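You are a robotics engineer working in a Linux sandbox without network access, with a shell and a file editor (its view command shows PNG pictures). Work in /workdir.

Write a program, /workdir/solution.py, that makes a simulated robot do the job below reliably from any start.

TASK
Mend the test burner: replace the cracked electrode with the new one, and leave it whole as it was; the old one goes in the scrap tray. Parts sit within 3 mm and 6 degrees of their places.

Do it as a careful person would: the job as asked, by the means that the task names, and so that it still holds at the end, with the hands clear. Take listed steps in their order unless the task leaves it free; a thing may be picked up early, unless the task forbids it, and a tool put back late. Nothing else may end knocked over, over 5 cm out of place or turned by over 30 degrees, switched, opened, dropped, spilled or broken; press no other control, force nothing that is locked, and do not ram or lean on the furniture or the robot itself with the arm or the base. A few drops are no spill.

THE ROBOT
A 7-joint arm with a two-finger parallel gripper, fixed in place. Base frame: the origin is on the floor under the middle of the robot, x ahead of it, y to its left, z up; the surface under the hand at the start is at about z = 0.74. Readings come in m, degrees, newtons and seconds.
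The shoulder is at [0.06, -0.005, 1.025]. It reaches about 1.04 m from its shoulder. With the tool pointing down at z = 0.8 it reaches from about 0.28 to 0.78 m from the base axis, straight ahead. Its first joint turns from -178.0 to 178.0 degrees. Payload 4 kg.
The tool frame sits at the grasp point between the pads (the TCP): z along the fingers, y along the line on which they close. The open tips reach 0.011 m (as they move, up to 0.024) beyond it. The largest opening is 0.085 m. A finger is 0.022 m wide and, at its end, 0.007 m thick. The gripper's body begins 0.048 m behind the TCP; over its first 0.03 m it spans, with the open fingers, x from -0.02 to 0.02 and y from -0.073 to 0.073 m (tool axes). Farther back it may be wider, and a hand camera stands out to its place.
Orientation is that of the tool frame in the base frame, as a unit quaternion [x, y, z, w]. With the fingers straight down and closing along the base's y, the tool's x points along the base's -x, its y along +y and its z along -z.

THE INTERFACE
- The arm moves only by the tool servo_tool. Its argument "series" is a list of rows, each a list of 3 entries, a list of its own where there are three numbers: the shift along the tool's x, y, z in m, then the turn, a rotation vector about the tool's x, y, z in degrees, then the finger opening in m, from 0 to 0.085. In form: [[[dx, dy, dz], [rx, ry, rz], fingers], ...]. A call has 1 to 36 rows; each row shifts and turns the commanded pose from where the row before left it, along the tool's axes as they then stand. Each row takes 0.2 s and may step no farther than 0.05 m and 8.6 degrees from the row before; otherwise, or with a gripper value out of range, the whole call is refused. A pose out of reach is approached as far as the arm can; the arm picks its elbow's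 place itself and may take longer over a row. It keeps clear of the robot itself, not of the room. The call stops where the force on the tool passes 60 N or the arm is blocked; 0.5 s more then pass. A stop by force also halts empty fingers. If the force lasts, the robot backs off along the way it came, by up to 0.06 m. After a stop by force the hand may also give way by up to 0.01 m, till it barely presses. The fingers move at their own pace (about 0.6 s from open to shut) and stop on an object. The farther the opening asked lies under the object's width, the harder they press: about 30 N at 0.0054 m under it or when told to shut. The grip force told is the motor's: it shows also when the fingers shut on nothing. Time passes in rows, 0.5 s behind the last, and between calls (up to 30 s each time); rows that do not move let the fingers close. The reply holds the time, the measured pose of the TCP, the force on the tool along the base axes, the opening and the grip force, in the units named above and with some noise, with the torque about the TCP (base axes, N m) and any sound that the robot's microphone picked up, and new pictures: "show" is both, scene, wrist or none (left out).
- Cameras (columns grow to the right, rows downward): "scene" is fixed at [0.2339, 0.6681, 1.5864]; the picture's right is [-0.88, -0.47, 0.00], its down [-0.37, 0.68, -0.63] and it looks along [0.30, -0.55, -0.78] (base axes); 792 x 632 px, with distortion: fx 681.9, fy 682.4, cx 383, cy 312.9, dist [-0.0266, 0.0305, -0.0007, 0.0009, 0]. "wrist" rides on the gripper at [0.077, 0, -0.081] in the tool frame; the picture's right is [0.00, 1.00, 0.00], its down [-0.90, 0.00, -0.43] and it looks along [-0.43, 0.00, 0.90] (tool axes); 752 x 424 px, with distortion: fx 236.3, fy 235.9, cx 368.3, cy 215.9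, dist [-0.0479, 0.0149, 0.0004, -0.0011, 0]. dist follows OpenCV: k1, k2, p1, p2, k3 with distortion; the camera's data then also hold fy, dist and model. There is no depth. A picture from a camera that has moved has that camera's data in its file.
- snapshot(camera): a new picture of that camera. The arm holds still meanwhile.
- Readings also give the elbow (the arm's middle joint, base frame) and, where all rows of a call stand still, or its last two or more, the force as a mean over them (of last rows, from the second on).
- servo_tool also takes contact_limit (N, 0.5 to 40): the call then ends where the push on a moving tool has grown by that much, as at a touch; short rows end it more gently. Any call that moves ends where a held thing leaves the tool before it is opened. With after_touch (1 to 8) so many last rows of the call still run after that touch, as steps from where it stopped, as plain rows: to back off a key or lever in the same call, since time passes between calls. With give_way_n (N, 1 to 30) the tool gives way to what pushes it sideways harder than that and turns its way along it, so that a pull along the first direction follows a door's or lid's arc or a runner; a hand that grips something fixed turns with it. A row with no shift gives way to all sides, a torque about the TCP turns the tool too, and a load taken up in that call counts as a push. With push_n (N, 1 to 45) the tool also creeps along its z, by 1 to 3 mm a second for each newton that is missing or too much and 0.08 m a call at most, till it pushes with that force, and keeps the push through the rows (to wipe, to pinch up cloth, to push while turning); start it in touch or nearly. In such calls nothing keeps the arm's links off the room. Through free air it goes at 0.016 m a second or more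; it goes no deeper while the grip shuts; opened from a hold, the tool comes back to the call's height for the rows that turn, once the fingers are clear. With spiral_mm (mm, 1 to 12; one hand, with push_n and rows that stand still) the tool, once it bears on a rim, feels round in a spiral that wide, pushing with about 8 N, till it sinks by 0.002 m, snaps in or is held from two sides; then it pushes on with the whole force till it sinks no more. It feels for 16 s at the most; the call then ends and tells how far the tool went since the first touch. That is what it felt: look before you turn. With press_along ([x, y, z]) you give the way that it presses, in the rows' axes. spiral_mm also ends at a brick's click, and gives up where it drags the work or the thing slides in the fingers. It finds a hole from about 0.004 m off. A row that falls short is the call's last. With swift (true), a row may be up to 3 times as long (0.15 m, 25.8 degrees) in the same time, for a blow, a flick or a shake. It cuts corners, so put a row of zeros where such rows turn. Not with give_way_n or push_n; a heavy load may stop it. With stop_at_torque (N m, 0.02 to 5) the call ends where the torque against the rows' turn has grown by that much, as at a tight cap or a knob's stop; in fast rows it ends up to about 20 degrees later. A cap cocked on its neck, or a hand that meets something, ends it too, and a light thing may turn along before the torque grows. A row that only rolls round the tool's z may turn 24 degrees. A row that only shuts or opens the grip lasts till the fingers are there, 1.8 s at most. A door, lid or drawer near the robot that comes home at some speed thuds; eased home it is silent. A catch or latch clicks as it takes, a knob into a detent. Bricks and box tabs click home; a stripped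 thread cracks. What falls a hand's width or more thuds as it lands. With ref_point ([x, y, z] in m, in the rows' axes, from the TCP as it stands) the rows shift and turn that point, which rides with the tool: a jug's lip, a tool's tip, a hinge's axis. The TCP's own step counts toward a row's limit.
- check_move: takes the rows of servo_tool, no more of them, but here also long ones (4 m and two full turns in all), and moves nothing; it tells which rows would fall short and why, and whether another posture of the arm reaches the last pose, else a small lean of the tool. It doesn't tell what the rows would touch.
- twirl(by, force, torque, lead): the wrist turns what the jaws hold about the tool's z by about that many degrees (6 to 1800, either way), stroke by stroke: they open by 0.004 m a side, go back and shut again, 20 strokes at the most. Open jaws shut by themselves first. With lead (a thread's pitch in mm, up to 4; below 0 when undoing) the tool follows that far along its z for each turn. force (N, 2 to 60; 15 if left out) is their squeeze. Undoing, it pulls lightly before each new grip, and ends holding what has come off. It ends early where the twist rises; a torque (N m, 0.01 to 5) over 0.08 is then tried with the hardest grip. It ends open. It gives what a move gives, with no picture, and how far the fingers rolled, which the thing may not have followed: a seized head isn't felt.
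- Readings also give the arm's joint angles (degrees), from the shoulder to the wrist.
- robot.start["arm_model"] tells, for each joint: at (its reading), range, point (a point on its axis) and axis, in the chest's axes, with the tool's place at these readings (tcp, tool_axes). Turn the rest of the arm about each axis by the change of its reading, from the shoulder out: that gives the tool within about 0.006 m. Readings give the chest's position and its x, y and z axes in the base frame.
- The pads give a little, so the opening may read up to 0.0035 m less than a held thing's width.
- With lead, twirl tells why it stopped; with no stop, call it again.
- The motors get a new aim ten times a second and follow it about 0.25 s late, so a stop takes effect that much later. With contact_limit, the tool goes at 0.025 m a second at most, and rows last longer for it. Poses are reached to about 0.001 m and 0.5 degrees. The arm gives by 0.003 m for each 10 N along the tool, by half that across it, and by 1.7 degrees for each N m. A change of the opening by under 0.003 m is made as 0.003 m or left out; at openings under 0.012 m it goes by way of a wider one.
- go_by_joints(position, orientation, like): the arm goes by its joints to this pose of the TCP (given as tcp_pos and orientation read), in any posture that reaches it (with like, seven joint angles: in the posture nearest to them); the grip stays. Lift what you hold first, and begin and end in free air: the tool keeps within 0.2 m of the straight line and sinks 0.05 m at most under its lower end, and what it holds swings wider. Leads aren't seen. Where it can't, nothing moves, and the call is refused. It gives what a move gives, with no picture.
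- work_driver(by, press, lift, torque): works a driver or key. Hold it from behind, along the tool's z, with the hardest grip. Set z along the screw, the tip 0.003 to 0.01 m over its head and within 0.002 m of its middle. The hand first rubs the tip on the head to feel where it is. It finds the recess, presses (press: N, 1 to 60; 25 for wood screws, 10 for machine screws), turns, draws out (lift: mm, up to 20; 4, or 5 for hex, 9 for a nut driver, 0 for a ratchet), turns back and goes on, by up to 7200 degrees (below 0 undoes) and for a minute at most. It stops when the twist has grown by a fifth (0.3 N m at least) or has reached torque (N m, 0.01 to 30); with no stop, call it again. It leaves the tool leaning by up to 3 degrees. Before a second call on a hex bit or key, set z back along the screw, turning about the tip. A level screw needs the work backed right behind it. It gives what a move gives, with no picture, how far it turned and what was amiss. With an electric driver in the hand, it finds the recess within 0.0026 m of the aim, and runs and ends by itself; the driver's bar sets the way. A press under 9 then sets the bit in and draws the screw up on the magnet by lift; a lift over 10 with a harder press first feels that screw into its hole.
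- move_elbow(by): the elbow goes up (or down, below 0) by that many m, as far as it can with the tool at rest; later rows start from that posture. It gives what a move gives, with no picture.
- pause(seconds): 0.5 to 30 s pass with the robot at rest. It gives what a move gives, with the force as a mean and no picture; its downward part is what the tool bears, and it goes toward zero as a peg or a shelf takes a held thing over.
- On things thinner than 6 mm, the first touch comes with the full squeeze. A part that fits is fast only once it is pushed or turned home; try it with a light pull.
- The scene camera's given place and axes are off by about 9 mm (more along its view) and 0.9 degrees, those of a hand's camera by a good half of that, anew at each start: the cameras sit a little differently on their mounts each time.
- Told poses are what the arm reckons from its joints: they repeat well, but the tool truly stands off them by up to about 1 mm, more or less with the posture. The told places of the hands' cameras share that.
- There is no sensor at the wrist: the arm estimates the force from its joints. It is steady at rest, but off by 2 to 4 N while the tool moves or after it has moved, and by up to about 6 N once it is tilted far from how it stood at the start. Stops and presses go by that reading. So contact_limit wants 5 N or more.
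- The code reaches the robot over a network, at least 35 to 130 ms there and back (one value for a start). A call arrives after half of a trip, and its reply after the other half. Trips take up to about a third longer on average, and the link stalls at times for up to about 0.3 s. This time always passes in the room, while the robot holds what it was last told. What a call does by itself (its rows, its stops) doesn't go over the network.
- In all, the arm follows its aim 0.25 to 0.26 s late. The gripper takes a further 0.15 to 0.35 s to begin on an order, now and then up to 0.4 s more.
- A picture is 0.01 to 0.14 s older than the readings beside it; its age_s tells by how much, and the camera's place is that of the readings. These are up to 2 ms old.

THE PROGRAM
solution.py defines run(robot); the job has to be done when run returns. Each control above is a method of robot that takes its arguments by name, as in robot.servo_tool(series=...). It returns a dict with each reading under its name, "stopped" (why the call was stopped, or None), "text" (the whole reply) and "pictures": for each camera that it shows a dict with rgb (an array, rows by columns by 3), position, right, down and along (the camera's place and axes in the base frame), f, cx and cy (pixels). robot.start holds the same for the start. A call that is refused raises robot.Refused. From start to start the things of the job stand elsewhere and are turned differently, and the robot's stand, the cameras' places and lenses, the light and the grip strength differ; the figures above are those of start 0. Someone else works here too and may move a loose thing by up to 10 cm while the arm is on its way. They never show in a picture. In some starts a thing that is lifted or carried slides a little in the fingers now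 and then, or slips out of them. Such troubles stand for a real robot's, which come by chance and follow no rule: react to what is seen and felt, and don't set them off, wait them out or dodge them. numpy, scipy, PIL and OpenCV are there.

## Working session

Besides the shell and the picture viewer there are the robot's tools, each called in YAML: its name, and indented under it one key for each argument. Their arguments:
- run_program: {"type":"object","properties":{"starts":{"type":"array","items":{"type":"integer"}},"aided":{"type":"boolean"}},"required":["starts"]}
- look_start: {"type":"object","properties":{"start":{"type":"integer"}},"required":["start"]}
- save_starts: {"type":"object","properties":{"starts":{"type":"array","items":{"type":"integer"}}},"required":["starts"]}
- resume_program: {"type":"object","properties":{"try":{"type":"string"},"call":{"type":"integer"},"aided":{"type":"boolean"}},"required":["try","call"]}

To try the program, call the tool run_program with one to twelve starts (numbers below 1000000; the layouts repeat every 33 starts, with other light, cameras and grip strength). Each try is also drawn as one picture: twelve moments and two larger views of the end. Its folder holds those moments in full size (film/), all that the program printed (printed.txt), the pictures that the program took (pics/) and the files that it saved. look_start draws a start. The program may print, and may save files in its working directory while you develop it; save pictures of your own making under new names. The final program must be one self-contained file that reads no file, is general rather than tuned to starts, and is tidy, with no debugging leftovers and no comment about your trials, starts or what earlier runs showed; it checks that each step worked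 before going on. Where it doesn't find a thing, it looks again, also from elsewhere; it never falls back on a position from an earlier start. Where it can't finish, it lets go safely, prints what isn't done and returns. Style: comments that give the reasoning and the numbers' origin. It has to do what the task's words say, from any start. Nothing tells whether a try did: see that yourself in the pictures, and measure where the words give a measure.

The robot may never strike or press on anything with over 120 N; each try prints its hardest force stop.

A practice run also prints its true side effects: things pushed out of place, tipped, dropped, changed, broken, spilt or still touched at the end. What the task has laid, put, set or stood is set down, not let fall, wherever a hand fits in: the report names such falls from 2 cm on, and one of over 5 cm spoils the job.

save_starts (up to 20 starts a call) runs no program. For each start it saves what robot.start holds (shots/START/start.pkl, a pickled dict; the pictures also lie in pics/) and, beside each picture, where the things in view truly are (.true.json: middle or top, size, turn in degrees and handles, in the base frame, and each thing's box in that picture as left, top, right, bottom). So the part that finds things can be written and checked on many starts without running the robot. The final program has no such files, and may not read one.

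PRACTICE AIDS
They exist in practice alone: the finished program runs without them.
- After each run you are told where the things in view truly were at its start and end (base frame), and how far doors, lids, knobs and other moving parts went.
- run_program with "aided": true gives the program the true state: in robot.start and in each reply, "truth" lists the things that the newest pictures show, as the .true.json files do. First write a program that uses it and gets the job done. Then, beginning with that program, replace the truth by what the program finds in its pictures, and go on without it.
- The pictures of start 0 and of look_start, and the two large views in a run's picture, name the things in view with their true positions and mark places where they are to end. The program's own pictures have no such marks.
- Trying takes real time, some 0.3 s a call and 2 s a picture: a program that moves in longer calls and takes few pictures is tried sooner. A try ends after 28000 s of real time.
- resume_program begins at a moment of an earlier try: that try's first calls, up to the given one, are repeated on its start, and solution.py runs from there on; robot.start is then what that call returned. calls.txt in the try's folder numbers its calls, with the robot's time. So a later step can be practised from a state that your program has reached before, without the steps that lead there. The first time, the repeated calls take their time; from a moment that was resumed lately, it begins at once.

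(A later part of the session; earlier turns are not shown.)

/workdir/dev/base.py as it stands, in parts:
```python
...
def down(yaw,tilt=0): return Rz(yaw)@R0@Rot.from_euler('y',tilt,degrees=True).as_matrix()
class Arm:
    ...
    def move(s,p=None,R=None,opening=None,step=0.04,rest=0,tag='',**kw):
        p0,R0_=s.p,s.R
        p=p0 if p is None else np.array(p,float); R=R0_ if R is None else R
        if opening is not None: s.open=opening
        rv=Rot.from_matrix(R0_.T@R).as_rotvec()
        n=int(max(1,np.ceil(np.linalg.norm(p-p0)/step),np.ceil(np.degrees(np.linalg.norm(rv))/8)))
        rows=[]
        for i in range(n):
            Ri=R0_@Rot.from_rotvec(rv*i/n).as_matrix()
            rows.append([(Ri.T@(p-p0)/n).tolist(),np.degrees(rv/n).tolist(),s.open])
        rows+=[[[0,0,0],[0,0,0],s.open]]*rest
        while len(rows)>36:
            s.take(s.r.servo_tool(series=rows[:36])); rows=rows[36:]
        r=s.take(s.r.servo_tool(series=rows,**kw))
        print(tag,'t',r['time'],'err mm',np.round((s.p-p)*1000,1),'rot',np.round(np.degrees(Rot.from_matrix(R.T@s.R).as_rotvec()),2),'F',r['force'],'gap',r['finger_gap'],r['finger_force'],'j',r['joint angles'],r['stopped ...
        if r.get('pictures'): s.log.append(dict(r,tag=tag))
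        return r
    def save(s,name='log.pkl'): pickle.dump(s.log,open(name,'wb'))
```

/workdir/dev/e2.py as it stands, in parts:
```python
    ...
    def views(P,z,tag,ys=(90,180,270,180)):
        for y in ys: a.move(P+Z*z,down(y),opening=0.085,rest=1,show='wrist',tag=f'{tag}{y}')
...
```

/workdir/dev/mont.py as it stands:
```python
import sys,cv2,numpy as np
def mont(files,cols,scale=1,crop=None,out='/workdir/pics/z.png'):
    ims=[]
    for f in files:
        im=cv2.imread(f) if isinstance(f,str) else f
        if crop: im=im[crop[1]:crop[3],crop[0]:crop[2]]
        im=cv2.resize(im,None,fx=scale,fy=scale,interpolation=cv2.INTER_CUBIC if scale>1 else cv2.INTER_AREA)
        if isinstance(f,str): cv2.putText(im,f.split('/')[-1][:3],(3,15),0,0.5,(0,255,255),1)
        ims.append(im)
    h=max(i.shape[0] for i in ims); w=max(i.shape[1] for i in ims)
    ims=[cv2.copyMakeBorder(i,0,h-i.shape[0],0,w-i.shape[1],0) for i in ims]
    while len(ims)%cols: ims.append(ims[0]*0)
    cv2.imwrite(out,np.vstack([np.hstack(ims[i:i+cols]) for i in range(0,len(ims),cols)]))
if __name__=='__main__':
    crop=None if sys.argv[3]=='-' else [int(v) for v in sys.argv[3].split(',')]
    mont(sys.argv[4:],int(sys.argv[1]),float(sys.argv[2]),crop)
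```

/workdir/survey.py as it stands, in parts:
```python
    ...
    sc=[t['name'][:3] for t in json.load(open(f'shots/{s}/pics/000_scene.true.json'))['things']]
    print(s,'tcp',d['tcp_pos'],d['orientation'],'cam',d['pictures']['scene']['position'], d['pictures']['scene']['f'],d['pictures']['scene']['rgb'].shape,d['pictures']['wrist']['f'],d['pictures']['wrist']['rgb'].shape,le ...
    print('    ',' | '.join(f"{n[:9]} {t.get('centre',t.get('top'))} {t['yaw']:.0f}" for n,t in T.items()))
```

```bash
cd /workdir; python3 - <<'E'
import json,pickle,numpy as np
for s in range(33):
    T={}
    for c in ('scene','wrist'):
        for t in json.load(open(f'shots/{s}/pics/000_{c}.true.json'))['things']: T[t['name']]=t
    C=np.array(T['enamel cap']['centre'][:2]); y=np.radians(T['enamel cap']['yaw']+90); R=np.array([[np.cos(y),-np.sin(y)],[np.sin(y),np.cos(y)]])
    e=T['new electrode']; E=np.array(e['centre'][:2])
    S=np.array([0.06,0])
    print(s,'el',np.round(R.T@(E-C)*1000),e['foot_top_z'][0],e['tilt'],'r_el %.2f r_b %.2f r_tray %.2f'%(np.linalg.norm(E-S),np.linalg.norm(C-S),np.linalg.norm(np.array(T['scrap tray'].get('top',T['scrap tray'].get('centre'))[:2])-S)),'base',np.round(R.T@(-C)*1000), ('leaf',np.round(R.T@(np.array(T['leaflet']['centre'][:2])-C)*1000),T['leaflet']['yaw']-T['enamel cap']['yaw']) if 'leaflet' in T else '')
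E
```

```text
0 el [ -60. -259.] 0.74 0 r_el 0.41 r_b 0.48 r_tray 0.68 base [-520. -150.] 
1 el [  93. -127.] 0.74 0 r_el 0.62 r_b 0.55 r_tray 0.73 base [-570. -100.] 
2 el [130. -93.] 0.74 0 r_el 0.66 r_b 0.54 r_tray 0.70 base [-570.  -49.] 
3 el [ -15. -245.] 0.74 0 r_el 0.55 r_b 0.53 r_tray 0.67 base [-570.   -0.] ('leaf', array([281.,  88.]), 12.0)
4 el [ -52. -148.] 0.74 0 r_el 0.49 r_b 0.53 r_tray 0.67 base [-570.   -0.] ('leaf', array([259., -83.]), 7.0)
5 el [  14. -124.] 0.74 0 r_el 0.60 r_b 0.58 r_tray 0.72 base [-619.   -0.] 
6 el [-76.  72.] 0.74 0 r_el 0.48 r_b 0.54 r_tray 0.70 base [-570.  -49.] 
7 el [ 77. -52.] 0.74 0 r_el 0.66 r_b 0.59 r_tray 0.77 base [-620. -100.] 
8 el [ 36. -84.] 0.748 0 r_el 0.60 r_b 0.56 r_tray 0.70 base [-620.  -50.] 
9 el [  28. -310.] 0.74 0 r_el 0.62 r_b 0.61 r_tray 0.80 base [-619. -150.] 
10 el [ 190. -278.] 0.74 0 r_el 0.80 r_b 0.58 r_tray 0.72 base [-619.   -0.] 
11 el [ 112. -238.] 0.74 0 r_el 0.72 r_b 0.58 r_tray 0.72 base [-619.   -0.] 
12 el [ 145. -169.] 0.74 0 r_el 0.63 r_b 0.46 r_tray 0.59 base [-520.    0.] ('leaf', array([283., 128.]), -2.0)
13 el [-111.  -64.] 0.74 0 r_el 0.35 r_b 0.46 r_tray 0.59 base [-520.    0.] ('leaf', array([ 218., -105.]), -5.0)
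14 el [ 77. -68.] 0.74 0 r_el 0.55 r_b 0.50 r_tray 0.71 base [-520. -200.] 
15 el [-107.  -76.] 0.74 0 r_el 0.52 r_b 0.63 r_tray 0.78 base [-670.  -49.] 
16 el [ -90. -195.] 0.74 0 r_el 0.37 r_b 0.50 r_tray 0.71 base [-520. -200.] 
17 el [-127. -145.] 0.74 0 r_el 0.40 r_b 0.56 r_tray 0.76 base [-570. -150.] 
18 el [-116. -115.] 0.74 0 r_el 0.47 r_b 0.61 r_tray 0.80 base [-619. -150.] 
19 el [   4. -136.] 0.734 101 r_el 0.58 r_b 0.59 r_tray 0.74 base [-620.  -50.] 
20 el [ 146. -233.] 0.74 0 r_el 0.69 r_b 0.54 r_tray 0.70 base [-570.  -49.] ('leaf', array([ 284., -120.]), 0.0)
21 el [  95. -119.] 0.74 0 r_el 0.62 r_b 0.55 r_tray 0.73 base [-570. -100.] 
22 el [-115. -109.] 0.74 0 r_el 0.36 r_b 0.46 r_tray 0.59 base [-520.    0.] 
23 el [ -42. -204.] 0.74 0 r_el 0.61 r_b 0.63 r_tray 0.76 base [-670.   -0.] 
24 el [ 104. -112.] 0.74 0 r_el 0.64 r_b 0.56 r_tray 0.76 base [-570. -150.] 
25 el [ -54. -182.] 0.74 0 r_el 0.58 r_b 0.63 r_tray 0.78 base [-670.  -49.] 
26 el [-78. -76.] 0.74 0 r_el 0.38 r_b 0.46 r_tray 0.62 base [-520.  -50.] 
27 el [-135.  -58.] 0.74 0 r_el 0.35 r_b 0.50 r_tray 0.71 base [-520. -200.] 
28 el [-116.   -8.] 0.74 0 r_el 0.50 r_b 0.61 r_tray 0.80 base [-619. -150.] 
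29 el [ -29. -160.] 0.74 0 r_el 0.44 r_b 0.47 r_tray 0.65 base [-520. -100.] 
30 el [-86. -52.] 0.74 0 r_el 0.46 r_b 0.56 r_tray 0.76 base [-570. -150.] ('leaf', array([216., -69.]), -7.0)
31 el [-101.   47.] 0.74 0 r_el 0.54 r_b 0.63 r_tray 0.78 base [-670.  -49.] 
32 el [ -43. -161.] 0.74 0 r_el 0.42 r_b 0.47 r_tray 0.65 base [-520. -100.] 
```

```bash
cd /workdir; cat > dev/p1_geometry.py <<'E'
import cv2
import numpy as np
from scipy import ndimage
from scipy.spatial.transform import Rotation

# ----------------------------------------------------------------------------
# Poses and solids.  Lengths are in metres, poses are 4x4 matrices.
# ----------------------------------------------------------------------------
MM = 1e-3
UP = np.array([0.0, 0.0, 1.0])


def pose(place=(0, 0, 0), axes=None):
    T = np.eye(4)
    T[:3, 3] = place
    if axes is not None:
        T[:3, :3] = axes
    return T


def turn(axis, degrees):
    return Rotation.from_euler(axis, degrees, degrees=True).as_matrix()


def level(x, y, z, yaw=0.0):
    return pose((x, y, z), turn("z", yaw))


def inverse(T):
    return pose(-T[:3, :3].T @ T[:3, 3], T[:3, :3].T)


def apply(T, points):
    return np.asarray(points, float) @ T[:3, :3].T + T[:3, 3]


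def shifted(T, by):
    return pose(T[:3, 3] + by, T[:3, :3])


def twist(v):
    """The pose made of the shift v[:3] and the rotation vector v[3:]."""
    return pose(v[:3], Rotation.from_rotvec(v[3:]).as_matrix())


def untwist(T):
    return np.r_[T[:3, 3], Rotation.from_matrix(T[:3, :3]).as_rotvec()]


def yaw_of(T):
    return np.degrees(np.arctan2(T[1, 0], T[0, 0]))


def tilt_of(T):
    return np.degrees(np.arccos(np.clip(T[2, 2], -1, 1)))


def wrapped(angle, period=360.0):
    return (angle + period / 2) % period - period / 2


def unit(v):
    return v / np.maximum(np.linalg.norm(v, axis=-1, keepdims=True), 1e-12)


def line_samples(a, b, count):
    share = (np.arange(count)[:, None] + 0.5) / count
    return a + share * (b - a), np.tile(unit(b - a), (count, 1))


def slab(start, step, low, high):
    """The range of t for which start + t * step lies between low and high."""
    step = np.where(np.abs(step) < 1e-12, 1e-12, step)
    a, b = (low - start) / step, (high - start) / step
    return np.minimum(a, b), np.maximum(a, b)


class Tube:
    """An upright cylinder, with a bore if it has one; sizes are given in mm.

    show names the edges worth measuring: t(op), b(ottom), s(ides), and the
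    bore's m(outh) and f(loor).
    """

    def __init__(self, x, y, radius, z0, z1, bore=0.0, show="tbsm"):
        self.centre = np.array([x, y]) * MM
        self.radius, self.bore = radius * MM, bore * MM
        self.z0, self.z1 = z0 * MM, z1 * MM
        self.show = show

    def edges(self, eye, spacing):
        """Points on the edges seen from eye, with the edges' directions."""
        found = []
        for name, radius, z in (("t", self.radius, self.z1), ("b", self.radius, self.z0),
                                ("m", self.bore, self.z1), ("f", self.bore, self.z0)):
            if name in self.show and radius > 0:
                count = max(12, int(2 * np.pi * radius / spacing))
                a = np.arange(count) * 2 * np.pi / count
                c, s = np.cos(a), np.sin(a)
                found.append((np.c_[self.centre + radius * np.c_[c, s], np.full(count, z)],
                              np.c_[-s, c, 0 * a]))
        to_eye = eye[:2] - self.centre
        if "s" in self.show and np.linalg.norm(to_eye) > self.radius:
            half = np.arccos(self.radius / np.linalg.norm(to_eye))
            for a in np.arctan2(to_eye[1], to_eye[0]) + np.array([-half, half]):
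                xy = self.centre + self.radius * np.array([np.cos(a), np.sin(a)])
                found.append(line_samples(np.r_[xy, self.z0], np.r_[xy, self.z1],
                                          max(2, int((self.z1 - self.z0) / spacing))))
        return found

    def _across(self, start, step, radius):
        p, d = start[:, :2] - self.centre, step[:, :2]
        a = np.maximum((d * d).sum(1), 1e-14)
        middle = -(p * d).sum(1) / a
        square = middle ** 2 - ((p * p).sum(1) - radius ** 2) / a
        half = np.where(square > 0, np.sqrt(np.abs(square)), -1e3)
        return middle - half, middle + half

    def blocks(self, start, step, skin):
        """Which of the segments pass through the solid, shrunk by skin."""
        a0, a1 = self._across(start, step, self.radius - skin)
        b0, b1 = slab(start[:, 2], step[:, 2], self.z0 + skin, self.z1 - skin)
        t0, t1 = np.maximum(np.maximum(a0, b0), 0), np.minimum(np.minimum(a1, b1), 1)
        hit = t0 < t1
        if self.bore:
            c0, c1 = self._across(start, step, self.bore + skin)
            hit &= (t0 < c0) | (t1 > c1)
        return hit

    def distance(self, points):
        """Signed distance to the solid, its bore counted as filled."""
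        d = np.c_[np.linalg.norm(points[:, :2] - self.centre, axis=1) - self.radius,
                  np.maximum(self.z0 - points[:, 2], points[:, 2] - self.z1)]
        return np.linalg.norm(np.maximum(d, 0), axis=1) + np.minimum(d.max(1), 0)

    def outline(self):
        """Points whose convex hull is the solid."""
        a = np.arange(16) * np.pi / 8
        ring = self.centre + self.radius * np.c_[np.cos(a), np.sin(a)]
        return np.vstack([np.c_[ring, np.full(16, z)] for z in (self.z0, self.z1)])


class Box:
    """A box given by its ranges in mm along axes that may be turned.

    show names the edges worth measuring: t(op), b(ottom) and s(ides).
    """

    def __init__(self, xs, ys, zs, axes=np.eye(3), show="tbs"):
        self.low, self.high = np.sort(np.array([xs, ys, zs], float) * MM, axis=1).T
        self.axes, self.show = axes, show

    def outline(self):
        ring = [(0, 0), (1, 0), (1, 1), (0, 1)]
        pick = np.array([(i, j, k) for k in (0, 1) for i, j in ring])
        return (self.low + pick * (self.high - self.low)) @ self.axes.T

    def edges(self, eye, spacing):
        c = self.outline()
        pairs = {"b": [(i, (i + 1) % 4) for i in range(4)],
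                 "t": [(4 + i, 4 + (i + 1) % 4) for i in range(4)],
                 "s": [(i, i + 4) for i in range(4)]}
        return [line_samples(c[i], c[j], max(1, int(np.linalg.norm(c[i] - c[j]) / spacing)))
                for name in self.show for i, j in pairs[name]]

    def blocks(self, start, step, skin):
        t0, t1 = slab(start @ self.axes, step @ self.axes, self.low + skin, self.high - skin)
        return np.maximum(t0.max(1), 0) < np.minimum(t1.min(1), 1)

    def distance(self, points):
        p = points @ self.axes
        d = np.maximum(self.low - p, p - self.high)
        return np.linalg.norm(np.maximum(d, 0), axis=1) + np.minimum(d.max(1), 0)


class Body:
    """Solids and further straight edges (pairs of points in mm) at a pose."""

    def __init__(self, solids, T=None, lines=()):
        self.solids, self.T = solids, T
        self.lines = np.array(lines, float) * MM

    def edges(self, eye, spacing):
        """Edge points and directions in the body's frame; eye is in the base frame."""
        eye = apply(inverse(self.T), eye)
        found = [e for solid in self.solids for e in solid.edges(eye, spacing)]
        found += [line_samples(a, b, max(2, int(np.linalg.norm(b - a) / spacing)))
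                  for a, b in self.lines]
        return np.vstack([e[0] for e in found]), np.vstack([e[1] for e in found])

    def hides(self, points, eye, skin):
        back = inverse(self.T)
        start = apply(back, points)
        step = apply(back, eye) - start
        return np.any([solid.blocks(start, step, skin) for solid in self.solids], axis=0)

    def distance(self, points):
        local = apply(inverse(self.T), points)
        return np.min([solid.distance(local) for solid in self.solids], axis=0)

    def outline(self):
        return apply(self.T, np.vstack([solid.outline() for solid in self.solids]))
E
cat > dev/calib.py <<'E'
"""Offline bundle fit of shape parameters, mount and poses."""
import sys,pickle,os
exec(open('/workdir/dev/p1_geometry.py').read())
def tipz(g): return 11-44+np.sqrt(57.5**2-(g/2-5.5)**2)
Q=[(1,1),(1,-1),(-1,1),(-1,-1)]
P0=dict(pu=70,pv=95,pz=8,bu=61,bv=86,br=5.5,bz=10,su=66,sv=75,sz=30,c=47,cr=10,ci=6.5,cz=36,dr=38,dz=32,tr=20,ti=12.5,tz=48,eu=-31,kr=8,ki=4.5,kz=44,
 hr=18,hi=10.5,hz0=48,hz1=61,aw=3.5,az0=50,az1=61,al=71,lr=4.3,lc=47,
 capr=25.5,capz0=6,capz1=13,
 fr=37.5,fz0=17,fz1=20,rr=23,ri=18.5,rz=34,sr=11.5,nw=6,nu=24.5,dkr=9,dkz=25,
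 er=4.2,ez1=34,ecr=7.5,ec0=11,ec1=14,esr=4,
 padx=11,padt=6.5,padl=37.5,tip0=0,gap0=0)
def models(p,gap=85):
    M={}
    M['burner']=Body([Box((-p['pu'],p['pu']),(-p['pv'],p['pv']),(0,p['pz']),show='t'),Box((-p['su'],p['su']),(-p['sv'],p['sv']),(p['pz'],p['sz']),show='t')]
      +[Tube(a*p['bu'],b*p['bv'],p['br'],p['pz'],p['bz'],show='t') for a,b in Q]
      +[Tube(a*p['c'],b*p['c'],p['cr'],p['sz'],p['cz'],p['ci'],show='tbmf') for a,b in Q]
      +[Tube(0,0,p['dr'],p['sz'],p['dz'],show='t'),Tube(0,0,p['tr'],p['dz'],p['tz'],p['ti'],show='tm'),Tube(p['eu'],0,p['kr'],p['dz'],p['kz'],p['ki'],show='tm')])
    M['support']=Body([Tube(0,0,p['hr'],p['hz0'],p['hz1'],p['hi'],show='tbsmf')]+[Box((p['hr']-2,p['al']),(-p['aw'],p['aw']),(p['az0'],p['az1']),turn('z',45+90*k)) for k in range(4)]+[Tube(a*p['lc'],b*p['lc'],p['lr'],0,p['az0']+1,show='bs') for a,b in Q])
    M['cap']=Body([Tube(0,0,p['capr'],p['capz0'],p['capz1']),Tube(0,0,17,0,p['capz0'],show='')])
    M['crown']=Body([Tube(0,0,p['fr'],p['fz0'],p['fz1'],show='tb'),Tube(0,0,p['rr'],p['fz1'],p['rz'],p['ri']),Tube(0,0,p['sr'],0,p['fz0'],show=''),Tube(0,0,p['dkr'],p['fz1'],p['dkz'],show='t')],
       lines=[((p['nu'],s*p['nw'],p['fz1']),(p['fr']-1,s*p['nw'],p['fz1'])) for s in (1,-1)])
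    M['old']=M['new']=None
    for n in ('old','new'): M[n]=Body([Tube(0,0,p['esr'],0,p['ec0'],show='bs'),Tube(0,0,p['ecr'],p['ec0'],p['ec1'],show='tb'),Tube(0,0,p['er'],p['ec1'],p['ez1'],show='ts')])
    t=tipz(gap)+p['tip0']; g=gap/2+p['gap0']
    S=[]
    for s in (1,-1):
        S+=[Box((-p['padx'],p['padx']),(s*g,s*(g+p['padt'])),(t-p['padl'],t)),Box((-13,13),(s*(g+p['padt']),s*(g+17)),(t-50,t-9),show=''),Box((-20,20),(s*(g+2),s*(g+34)),(t-80,t-41),show='')]
    M['hand']=Body(S)
    return M
class V:
    def __init__(s,l):
        w=l['pictures']['wrist']; s.w=w; s.tag=l.get('tag')
        s.img=cv2.GaussianBlur(w['rgb'].astype(np.float32),(0,0),0.7)
        R=Rotation.from_matrix(np.c_[w['right'],w['down'],w['along']]).as_matrix()
        s.cam=pose(w['position'],R); s.gap=l['finger_gap']*1000
        Mt=np.array([[0,-.90276,-.43014],[1,0,0],[0,-.43014,.90276]])
        s.tool=s.cam@inverse(pose((0.077,0,-0.0815),Mt))
        s.tcp=np.array(l['tcp_pos'])
    def project(s,X,cam):
        c=apply(inverse(cam),X); x,y=c[:,0]/c[:,2],c[:,1]/c[:,2]; k1,k2,p1,p2,k3=s.w['dist']; r=x*x+y*y; g=1+r*(k1+r*k2)
        return np.c_[s.w['f']*(x*g+2*p1*x*y+p2*(r+2*x*x))+s.w['cx'],s.w['fy']*(y*g+p1*(r+2*y*y)+2*p2*x*y)+s.w['cy']]
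def measure(v,uv,n,rng):
    t=np.c_[-n[:,1],n[:,0]]; o=np.arange(-rng-1,rng+1.01,0.5)
    prof=0
    for k in (-1.2,0,1.2):
        q=(uv+k*t)[:,None]+o[None,:,None]*n[:,None]
        prof=prof+cv2.remap(v.img,q[...,0].astype(np.float32),q[...,1].astype(np.float32),cv2.INTER_CUBIC)/3
    g=np.linalg.norm(prof[:,2:]-prof[:,:-2],axis=2); o=o[1:-1]
    pk=(g[:,1:-1]>g[:,:-2])&(g[:,1:-1]>=g[:,2:])
    sc=np.where(pk,g[:,1:-1]*np.exp(-0.5*(o[1:-1]/(0.6*rng))**2),0); i=sc.argmax(1)+1; r=np.arange(len(uv))
    a,b,c=g[r,i-1],g[r,i],g[r,i+1]
    d=o[i]+0.25*(a-c)/np.minimum(a-2*b+c,-1e-6)
    return d,np.where(sc.max(1)>0,b,0)
FIX=1e-9
def fixed_edges(body,ref,eye,sp):
    # same sample counts as the reference body
    X,T=body.edges(eye,sp)
    return X,T
def bundle(views,p,x,layout,free,iters=(5,4,3,2,2,2),prior={},show=None,sp=0.0025,scale=1.5,crop=(200,60,540,380)):
    """layout(v,x) -> {name:T}, x: dict of scalars (mm / deg)"""
    def cam(v,x):
        k=v.mk
        return v.cam@twist(np.array([x[k+'mx']*MM,x[k+'my']*MM,x[k+'mz']*MM]+[np.radians(x[k+a]) for a in('ma','mb','mc')]))
    def pts(v,p,x):
        M=models(p,v.gap); c=cam(v,x); out=[];B=[]
        for n,T in layout(v,x).items():
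            b=M[n]; b.T=T; B.append(b); X,D=b.edges(c[:3,3],sp); out.append((apply(T,X),D@T[:3,:3].T,n))
        return np.vstack([o[0] for o in out]),np.vstack([o[1] for o in out]),B,c,np.concatenate([[o[2]]*len(o[0]) for o in out])
    for rng in iters:
        J=[];r=[];W=[];vis=[]
        for v in views:
            X,D,B,c,names=pts(v,p,x); uv=v.project(X,c); tt=unit(v.project(X+1e-4*D,c)-uv); n=np.c_[tt[:,1],-tt[:,0]]
            ok=(uv>8).all(1)&(uv[:,0]<744)&(uv[:,1]<416)&(apply(inverse(c),X)[:,2]>0.02)
            for b in B: ok&=~b.hides(X,c[:3,3],0.00015)
            d,g=measure(v,uv[ok],n[ok],rng)
            w=np.clip((g-5)/15,0,1)/(1+(d/(0.25*rng))**2)
            Jv=np.zeros((ok.sum(),len(free)))
            for k,f in enumerate(free):
                if f in x and ':' in f and f.split(':')[0] not in (v.mk[:-1],)+v.keys: continue
                for e in (1e-3,-1e-3):
                    p2,x2=dict(p),dict(x); (p2 if f in p else x2)[f]+=e
                    X2,_,_,c2,_=pts(v,p2,x2)
                    if len(X2)==len(X): break
                else: continue
                Jv[:,k]=((v.project(X2[ok],c2)-uv[ok])*n[ok]).sum(1)/e
            J.append(Jv);r.append(d);W.append(w);vis.append((uv[ok],n[ok],d,g,names[ok]))
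        J=np.vstack(J);r=np.concatenate(r);W=np.concatenate(W)
        H=J.T@(J*W[:,None])+np.eye(len(free))*0.3; gr=J.T@(W*r)
        for k,f in enumerate(free):
            if f in prior: m,sd=prior[f]; H[k,k]+=0.25/sd**2; gr[k]+=0.25*(m-(p if f in p else x)[f])/sd**2
        if free:
            dx=np.linalg.solve(H,gr)
            for k,f in enumerate(free): (p if f in p else x)[f]+=dx[k]
    print('rms',np.sqrt((W*r*r).sum()/W.sum()).round(3),'inl',np.mean(np.abs(r)<0.7).round(2))
    if show is not None:
        ims=[]
        for i in show:
            v=views[i]; uv,n,d,g,_=vis[i]
            im=cv2.resize(np.uint8(255*(v.w['rgb'][crop[1]:crop[3],crop[0]:crop[2],::-1]/255.)**0.7),None,fx=scale,fy=scale,interpolation=cv2.INTER_CUBIC)
            for q,dd,gg in zip(uv,d,g):
                cv2.circle(im,tuple(np.int32(((q-crop[:2]+0.5)*scale-0.5)*16)),14,(255,128,0) if gg<7 else (0,255,0) if abs(dd)<0.6 else (0,0,255),-1,cv2.LINE_AA,4)
            ims.append(im)
        sys.path.insert(0,'/workdir/dev'); from mont import mont; mont(ims,2 if len(ims)<5 else 3)
E
cat > dev/c1.py <<'E'
exec(open('/workdir/dev/calib.py').read())
L=pickle.load(open('/workdir/runs/005_start0/log.pkl','rb'))
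vs=[V(l) for l in L if l['tag'] in('el180','el270','el90','el20','el_up','el_up2','cap_up')]
for v in vs: v.mk='0:'; v.keys=()
x={'0:'+k:0 for k in('mx','my','mz','ma','mb','mc')}; x.update(bx=520,by=150,bz=740,byaw=0)
x['b_z']=x.pop('bz')
def layout(v,x):
    B=level(x['bx']*MM,x['by']*MM,x['b_z']*MM,x['byaw']); o={'burner':B,'hand':v.tool}
    if v.tag[2]!='_' and v.tag[0]=='e': o['old']=B@level(-0.031,0,0.033)
    return o
p=dict(P0)
vs=vs[1:]
bundle(vs,p,x,layout,[],iters=(3,),show=(3,4,0,5),scale=2.6)
E
python3 dev/c1.py
```

```text
rms 1.079 inl 0.28
```

View /workdir/pics/z.png

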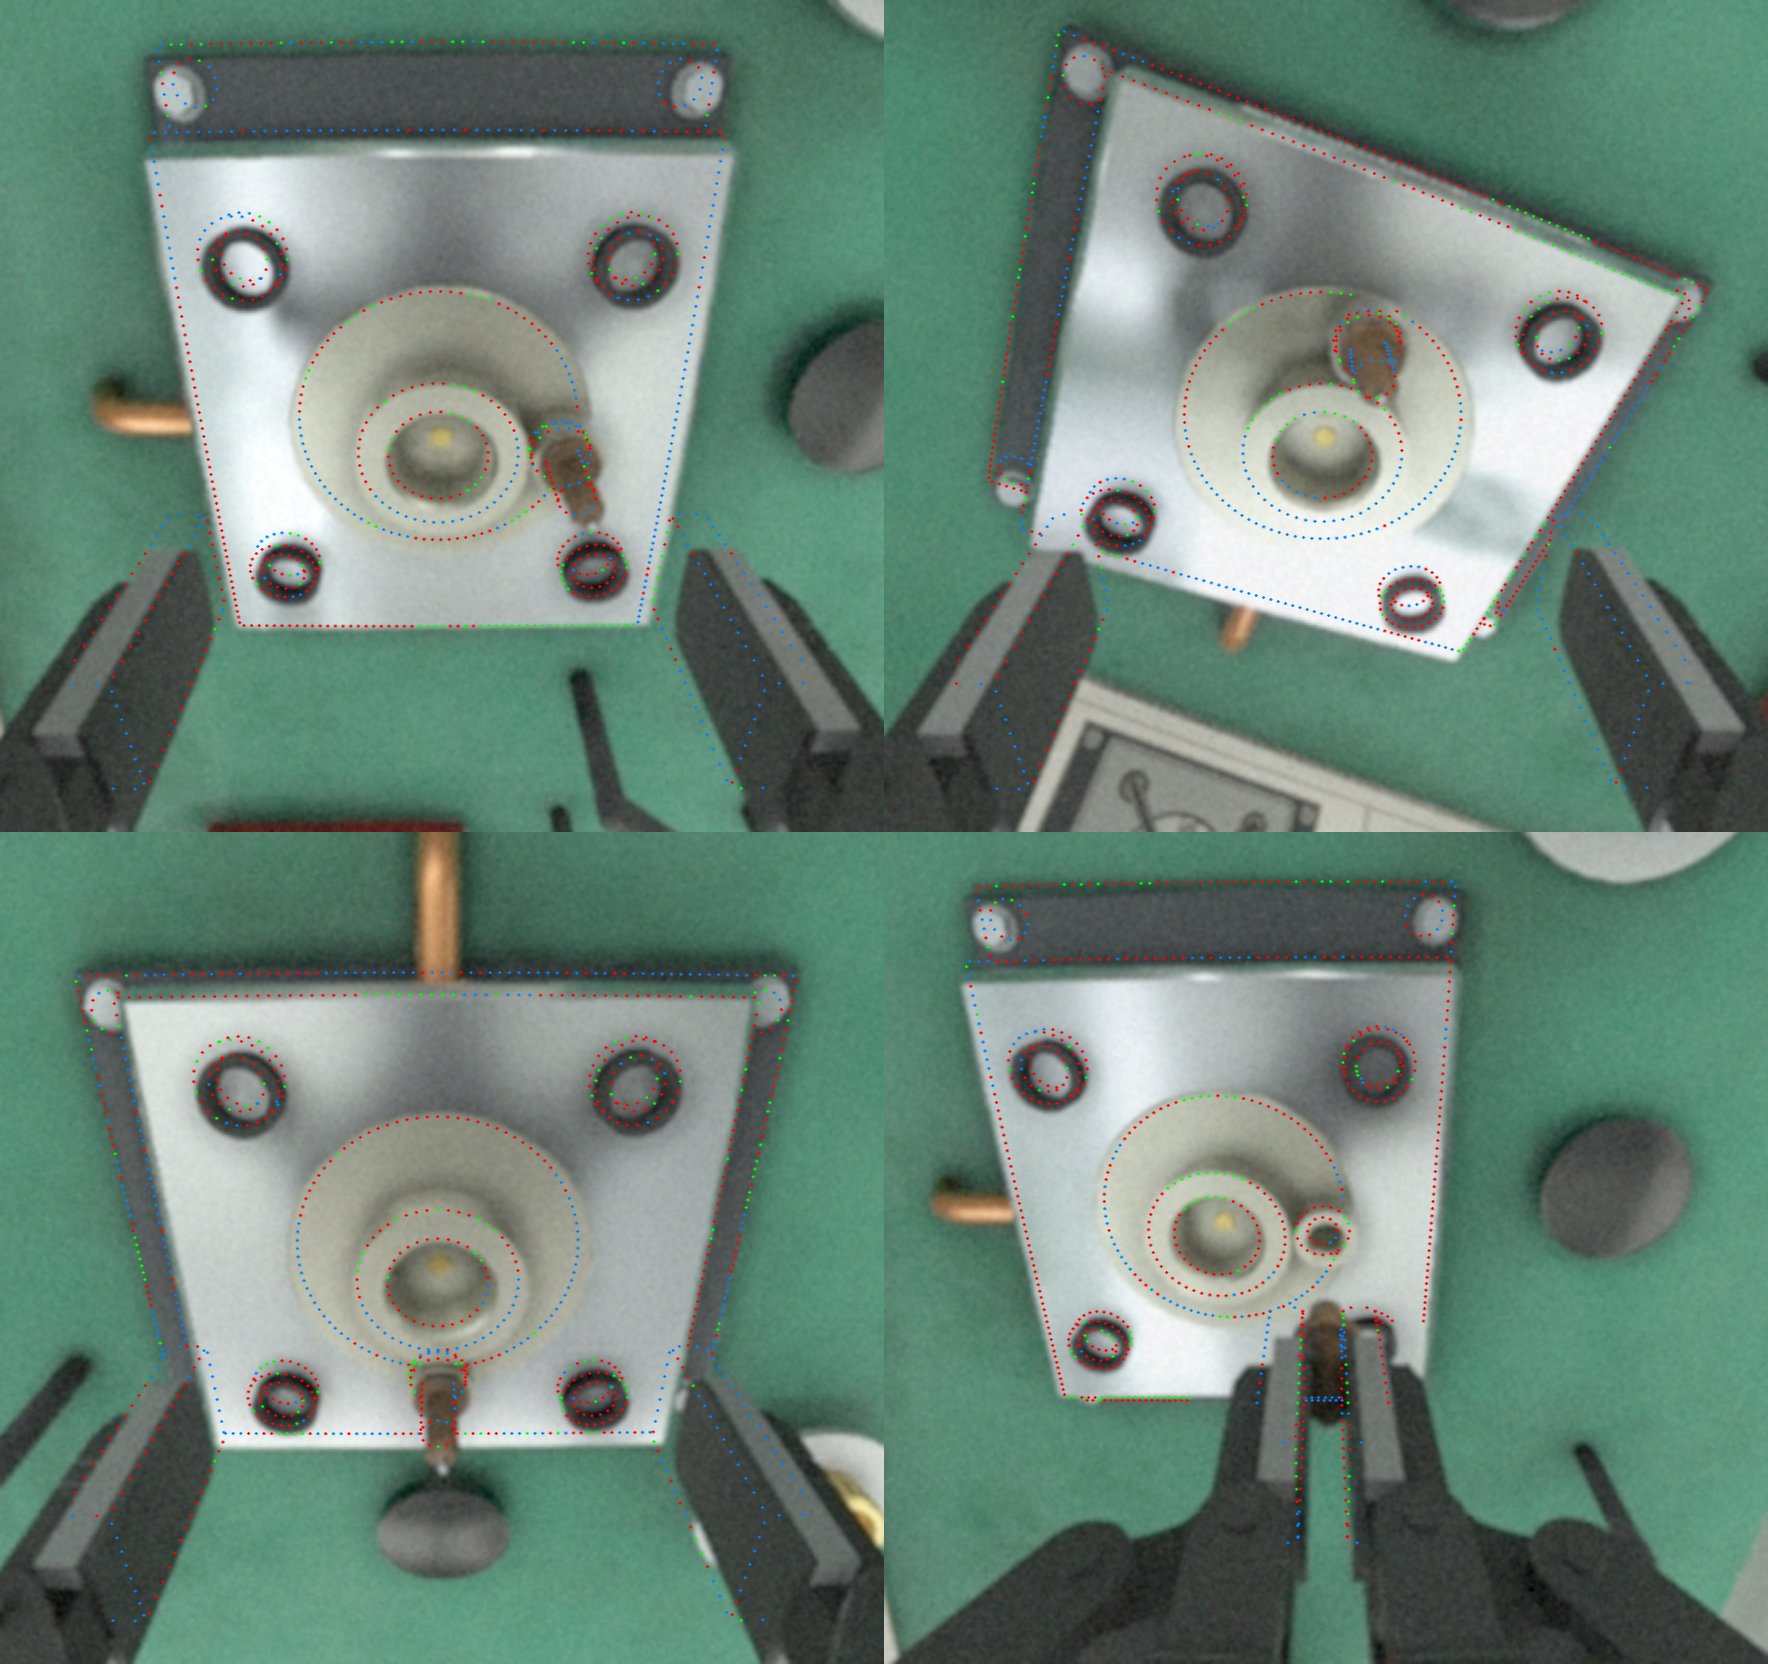

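```bash
cd /workdir; cat > dev/e4.py <<'E'
def tip(g): return 0.011-0.044+np.sqrt(0.0575**2-(g/2-0.0055)**2)
def run(robot):
    a=Arm(robot); a.open=0
    C=np.array([0.52,0.15,0]); Z=np.array([0,0,1.]); U=np.array([1.,0,0]); V=np.array([0,1.,0])
    def view(P,yaw,tilt,d,tag,side=0,roll=0):
        R=down(yaw,tilt)@Rot.from_euler('x',roll,degrees=True).as_matrix()
        p=P-R@np.array([0.012-0.2*d,side,d])
        a.move(p,R,rest=2,show='wrist',tag=tag)
    a.move(C+Z*0.88-U*0.13+V*0.0,down(180),rest=1,show='wrist',tag='held_green')
    T=np.array([0.57,0.45,0])
    a.move(T+Z*0.9,down(180),rest=1,show='wrist',tag='tray')
    a.move(T+Z*0.80,down(180),rest=1,show='wrist',tag='tray')
    a.move(T+Z*0.786,down(180),step=0.002,contact_limit=8,tag='trayd')
    a.move(opening=0.03,rest=3,show='wrist',tag='tray')
    a.move(T+Z*0.9,down(180),opening=0.085,rest=1,show='wrist',tag='tray')
    a.move(T+Z*0.9,down(100),opening=0.085,rest=1,show='wrist',tag='tray')
    B=C+Z*0.78
    for yaw,tilt,d,roll in [(90,0,0.06,0),(90,25,0.07,0),(90,-25,0.07,0),(90,0,0.16,0),(20,0,0.06,0),(135,0,0.06,20),(180,0,0.05,0),(180,-20,0.09,0),(225,0,0.06,-20),(270,25,0.07,0),(270,-25,0.07,0),(270,0,0.12,0)]:
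        view(B,yaw,tilt,d,'bare',roll=roll)
    a.move(C+Z*0.92,down(180))
    S=np.array([0.42,0.321,0.78])
    for yaw,tilt,d in [(180,0,0.07),(225,-20,0.08),(270,20,0.08),(135,25,0.08),(90,-25,0.08)]: view(S,yaw,tilt,d,'supP')
    a.move(C+Z*0.92,down(180))
    P=np.array([0.391,0.149,0.75])
    for yaw,tilt,d in [(180,0,0.04),(270,30,0.07),(90,-25,0.06),(90,30,0.07)]: view(P,yaw,tilt,d,'capP')
    a.move(P+Z*0.15,down(180))
    K=np.array([0.41,0.019,0.76])
    for yaw,tilt,d in [(180,0,0.05),(270,-25,0.06),(270,30,0.07),(90,-25,0.06),(90,30,0.07),(20,0,0.05)]: view(K,yaw,tilt,d,'crownP')
    a.move(K+Z*0.15,down(90))
    N=np.array([0.46,-0.109,0.76])
    for yaw,tilt,d in [(90,0,0.05),(90,30,0.06),(180,30,0.06),(180,0,0.045),(180,-25,0.06),(270,0,0.05)]: view(N,yaw,tilt,d,'newP')
    a.move(N+Z*0.12,down(180))
    D=np.array([0.57,-0.05,0.75])
    for yaw,tilt,d in [(180,0,0.05),(90,25,0.06),(90,-25,0.06)]: view(D,yaw,tilt,d,'board')
    a.move(np.array([0.5,-0.25,0.85]),down(180))
    for g in (0.085,0.06,0.045,0.03,0.015,0.0):
        a.move(opening=g,rest=3,show='wrist',tag='pads')
    a.save()
E
cat dev/base.py dev/e4.py > solution.py
```

```text
(no output)
```

resume_program:
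  try: "runs/005_start0"
  call: 75

```text
start 0: the program ran to its end; ended at 279 s after 55 calls; force stops 0; side effects: none; picture: runs/007_start0/film.png
truly, at the start (base frame, m): new electrode middle [0.46, -0.109, 0.759], turned 10.0 degrees; flame crown middle [0.52, 0.15, 0.789], turned 180.0 degrees; enamel cap middle [0.52, 0.15, 0.807], turned -90.0 degrees; pan support middle [0.52, 0.15, 0.801], turned -90.0 degrees; cracked electrode middle [0.489, 0.15, 0.792], turned -90.0 degrees; scrap tray top [0.57, 0.45, 0.746], turned -90.0 degrees; electrode board middle [0.57, -0.05, 0.749], turned -90.0 degrees
truly, at the end (base frame, m): new electrode middle [0.46, -0.109, 0.759], turned 10.0 degrees; flame crown middle [0.41, 0.019, 0.757], turned -180.0 degrees; enamel cap middle [0.391, 0.149, 0.747], turned -90.0 degrees; pan support middle [0.42, 0.321, 0.771], turned -90.0 degrees; cracked electrode middle [0.571, 0.45, 0.765], turned 0.0 degrees; scrap tray top [0.57, 0.45, 0.746], turned -90.0 degrees; electrode board middle [0.57, -0.05, 0.749], turned -90.0 degrees; supply pack middle [0.86, -0.28, 0.77], turned -97.0 degrees
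3, 175.5] None
newP t 245.6 err mm [-51.  126.9  86.9] rot [0.08 0.08 8.19] F [-0.1, -0.2, -0.5] gap 0.0852 0.1 j [-35.6, 86.4, -122.9, 116.0, 70.8, 117.3, 175.6] None
newP t 246.5 err mm [-51.5  96.9  83.5] rot [ -1.83 -29.14   8.08] F [-0.7, 0.7, 0.1] gap 0.0852 0.0 j [-35.4, 86.2, -122.3, 116.3, 71.0, 117.5, 175.4] None
newP t 247.3 err mm [-22.  127.5  82.2] rot [-26.02 -20.99  95.07] F [1.0, 0.2, -1.4] gap 0.0852 0.0 j [-35.2, 86.1, -122.1, 116.6, 71.1, 117.5, 175.3] None
newP t 248.3 err mm [-49.8 127.5  89.4] rot [-0.39  1.3  97.86] F [0.3, -0.6, -1.6] gap 0.0852 0.1 j [-35.2, 86.1, -122.1, 116.7, 71.0, 117.4, 175.2] None
newP t 249.1 err mm [-78.3 127.6  79.8] rot [20.82 19.73 96.33] F [0.4, -0.8, -1.5] gap 0.0852 0.0 j [-35.3, 86.1, -122.1, 116.7, 71.0, 117.4, 175.2] None
newP t 254.6 err mm [1.5 0.1 0.6] rot [-0.32  0.   -0.4 ] F [-1.7, 0.3, -0.6] gap 0.0852 0.1 j [-59.0, 72.9, -88.0, 109.4, 74.7, 82.3, 41.3] None
 t 257.6 err mm [0.1 0.4 0.2] rot [-0.11 -0.23 -0.  ] F [-0.4, -0.3, -1.2] gap 0.0852 0.0 j [-59.5, 56.0, -81.9, 105.2, 58.1, 75.2, -38.9] None
board t 259.4 err mm [ 0.2 -0.1 -0.2] rot [-0.11  0.23 -0.11] F [0.0, -0.2, -1.0] gap 0.0852 0.0 j [-40.2, 66.4, -71.0, 90.4, 65.5, 72.4, -42.2] None
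board t 262.9 err mm [-0.2 -0.2  0.5] rot [ 0.04 -0.27  0.18] F [-0.7, 0.2, -1.6] gap 0.0852 0.1 j [-14.2, 56.8, -46.8, 89.0, 64.5, 75.2, -145.1] None
board t 265.4 err mm [-0.5  0.2 -0.1] rot [-0.19 -0.16 -0.12] F [2.2, 0.6, -1.7] gap 0.0852 0.1 j [-53.4, 72.0, -71.1, 81.8, 43.5, 67.1, -104.0] None
 t 268.4 err mm [-0.2  0.4  0.9] rot [-0.23 -0.11  0.11] F [-0.1, -0.3, -2.3] gap 0.0852 0.0 j [-66.0, 68.0, -82.8, 88.8, 67.8, 84.0, -20.2] None
pads t 269.8 err mm [-0.1  0.1 -0.1] rot [-0.   -0.11  0.11] F [0.1, 0.2, -2.1] gap 0.0852 0.1 j [-66.0, 67.9, -82.7, 88.7, 67.8, 84.0, -20.4] None
pads t 271.9 err mm [0.1 0.  0. ] rot [0. 0. 0.] F [0.0, 0.1, -1.9] gap 0.0601 0.1 j [-66.0, 67.9, -82.7, 88.7, 67.8, 84.0, -20.4] None
pads t 273.7 err mm [-0.1  0.   0. ] rot [0. 0. 0.] F [0.0, 0.1, -2.1] gap 0.0452 0.0 j [-66.0, 67.9, -82.7, 88.7, 67.8, 84.0, -20.4] None
pads t 275.6 err mm [0. 0. 0.] rot [0. 0. 0.] F [0.0, 0.1, -2.0] gap 0.03 0.0 j [-66.0, 67.9, -82.7, 88.7, 67.8, 84.0, -20.4] None
pads t 277.4 err mm [0.1 0.  0. ] rot [0. 0. 0.] F [0.0, 0.1, -2.1] gap 0.0152 0.2 j [-66.0, 67.9, -82.7, 88.7, 67.8, 84.0, -20.4] None
pads t 279.2 err mm [0. 0. 0.] rot [0. 0. 0.] F [0.0, 0.1, -1.9] gap 0.0 23.2 j [-66.0, 67.9, -82.7, 88.7, 67.8, 84.0, -20.4] None
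```

```bash
cd /workdir; sed 's/ rot .* j / /; s/err mm//' runs/007_start0/printed.txt | cut -c1-110 | sed -n '6,42p'; python3 - <<'E'
import sys,pickle; sys.path.insert(0,'dev')
from mont import *
L=pickle.load(open('runs/007_start0/log.pkl','rb'))
print([(i,l['tag']) for i,l in enumerate(L)])
g=lambda i: np.uint8(255*(L[i]['pictures']['wrist']['rgb'][...,::-1]/255.)**0.7)
mont([g(i) for i in (0,3,8,19,21,24,25,29,30,38,39,40)],4,1.7,(230,110,510,350))
E
```

```text
tray t 165.4  [-0.3  0.8 -0.2] [42.1, 60.9, 2.3, 32.6, -1.6, 86.7, -40.8] None
tray t 168.5  [-0.1 -0.1 -0.3] [45.0, 60.6, 14.3, 33.7, -12.4, 86.6, -116.9] None
bare t 171.2  [-0.8 -0.7 -0.7] [28.4, 37.1, 16.2, 96.6, -13.0, 48.0, -96.8] None
bare t 173.0  [ 0.2 -0.2 -0.1] [49.0, 48.3, 28.0, 81.8, 1.4, 65.6, -118.1] None
bare t 175.4  [ 0.6 -0.   0.4] [-2.1, 37.2, -0.7, 101.7, -34.3, 47.3, -63.1] None
bare t 177.3  [ 0.2  0.4 -0.2] [25.6, 28.6, 15.1, 89.7, -8.0, 62.9, -99.0] None
bare t 180.2  [-0.2 -0.3  0.5] [36.3, 39.0, 29.2, 96.2, -23.3, 51.3, -157.3] None
bare t 184.2  [-0.1  0.2  0. ] [-6.3, 31.3, -21.0, 117.7, -2.8, 15.8, -52.7] None
bare t 186.7  [-0.5  0.1 -0.5] [4.2, 39.8, -21.8, 96.3, 18.9, 47.4, -34.1] None
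bare t 188.4  [0.6 0.3 0.1] [8.3, 53.6, -13.1, 60.8, 4.7, 85.8, -19.3] None
bare t 190.8  [ 0.  -0.   0.6] [26.5, 35.4, -9.0, 105.1, 38.2, 42.4, -18.0] None
bare t 193.5  [-0.2 -0.  -0.7] [-36.0, 54.3, -60.6, 100.0, 29.0, 45.4, 61.1] None
bare t 195.9  [ 0.2 -0.2  0.3] [16.8, 51.3, -32.5, 80.0, 44.1, 78.6, 28.8] None
bare t 197.7  [-0.1 -0.4  0.8] [-8.6, 40.9, -47.2, 89.7, 32.3, 63.8, 43.6] None
 t 200.8  [-0.2  0.6 -0.7] [2.5, 32.9, -24.4, 89.3, 14.8, 61.1, -31.0] None
supP t 203.0  [-0.7 -0.5 -0.9] [27.3, 38.2, -22.4, 94.8, 17.9, 50.5, -56.8] None
supP t 205.4  [ 0.7 -0.1 -0.2] [29.1, 56.8, -31.1, 61.7, 23.2, 87.8, -12.5] None
supP t 208.1  [0.2 0.  0.3] [-8.1, 43.3, -55.8, 109.6, 33.8, 34.2, 28.0] None
supP t 212.6  [ 0.2 -0.   0.1] [75.3, 41.1, 24.2, 93.7, 11.0, 53.2, -107.7] None
supP t 215.4  [-0.3 -0.1 -0.1] [20.7, 30.2, -2.8, 115.0, -43.6, 32.2, -76.2] None
 t 218.4  [0.  0.  1.2] [15.1, 30.3, -4.5, 90.1, 3.0, 59.5, -20.3] None
capP t 220.5  [-0.9  0.   0. ] [21.5, 32.0, -3.6, 122.2, 3.9, 26.1, -28.4] None
capP t 223.9  [-0.2  0.5 -0. ] [-47.6, 53.4, -62.4, 126.2, 37.3, 26.2, 54.9] None
capP t 230.0  [-0.5 -1.2  0.7] [-28.8, 117.8, -136.5, 126.8, 87.1, 117.5, 175.6] None
capP t 232.5  [0.9 0.3 0.6] [6.3, 80.6, -86.6, 98.9, 73.1, 114.1, 164.0] None
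 t 233.7  [ -1.3  27.9 -73. ] [3.6, 82.4, -94.6, 105.6, 76.1, 117.5, 175.1] None
crownP t 234.5  [-19.7 156.4  16.7] [3.3, 82.4, -94.7, 106.1, 76.0, 117.3, 175.2] None
crownP t 235.4  [-22.3 131.3  12.4] [3.4, 82.3, -94.7, 106.3, 76.1, 117.2, 175.4] None
crownP t 236.2  [-23.5 188.    4.3] [3.3, 82.4, -94.7, 107.0, 76.1, 117.1, 175.4] None
crownP t 237.5  [-18.5 130.    7.8] [-12.6, 90.0, -108.7, 117.8, 79.6, 117.4, 175.3] None
crownP t 239.1  [ 0.  -0.6  1.7] [-12.7, 81.0, -91.3, 112.3, 76.1, 117.5, 169.6] None
crownP t 242.2  [ 0.  -0.2 -0.5] [-43.8, 72.1, -90.5, 121.0, 74.1, 81.2, 123.8] None
 t 244.8  [ -1.6   1.7 -12.2] [-35.4, 86.2, -122.9, 116.0, 70.6, 117.3, 175.5] None
newP t 245.6  [-51.  126.9  86.9] [-35.6, 86.4, -122.9, 116.0, 70.8, 117.3, 175.6] None
newP t 246.5  [-51.5  96.9  83.5] [-35.4, 86.2, -122.3, 116.3, 71.0, 117.5, 175.4] None
newP t 247.3  [-22.  127.5  82.2] [-35.2, 86.1, -122.1, 116.6, 71.1, 117.5, 175.3] None
newP t 248.3  [-49.8 127.5  89.4] [-35.2, 86.1, -122.1, 116.7, 71.0, 117.4, 175.2] None
[(0, 'held_green'), (1, 'tray'), (2, 'tray'), (3, 'tray'), (4, 'tray'), (5, 'tray'), (6, 'bare'), (7, 'bare'), (8, 'bare'), (9, 'bare'), (10, 'bare'), (11, 'bare'), (12, 'bare'), (13, 'bare'), (14, 'bare'), (15, 'bare'), (16, 'bare'), (17, 'bare'), (18, 'supP'), (19, 'supP'), (20, 'supP'), (21, 'supP'), (22, 'supP'), (23, 'capP'), (24, 'capP'), (25, 'capP'), (26, 'capP'), (27, 'crownP'), (28, 'crownP'), (29, 'crownP'), (30, 'crownP'), (31, 'crownP'), (32, 'crownP'), (33, 'newP'), (34, 'newP'), (35, 'newP'), (36, 'newP'), (37, 'newP'), (38, 'newP'), (39, 'board'), (40, 'board'), (41, 'board'), (42, 'pads'), (43, 'pads'), (44, 'pads'), (45, 'pads'), (46, 'pads'), (47, 'pads')]
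```

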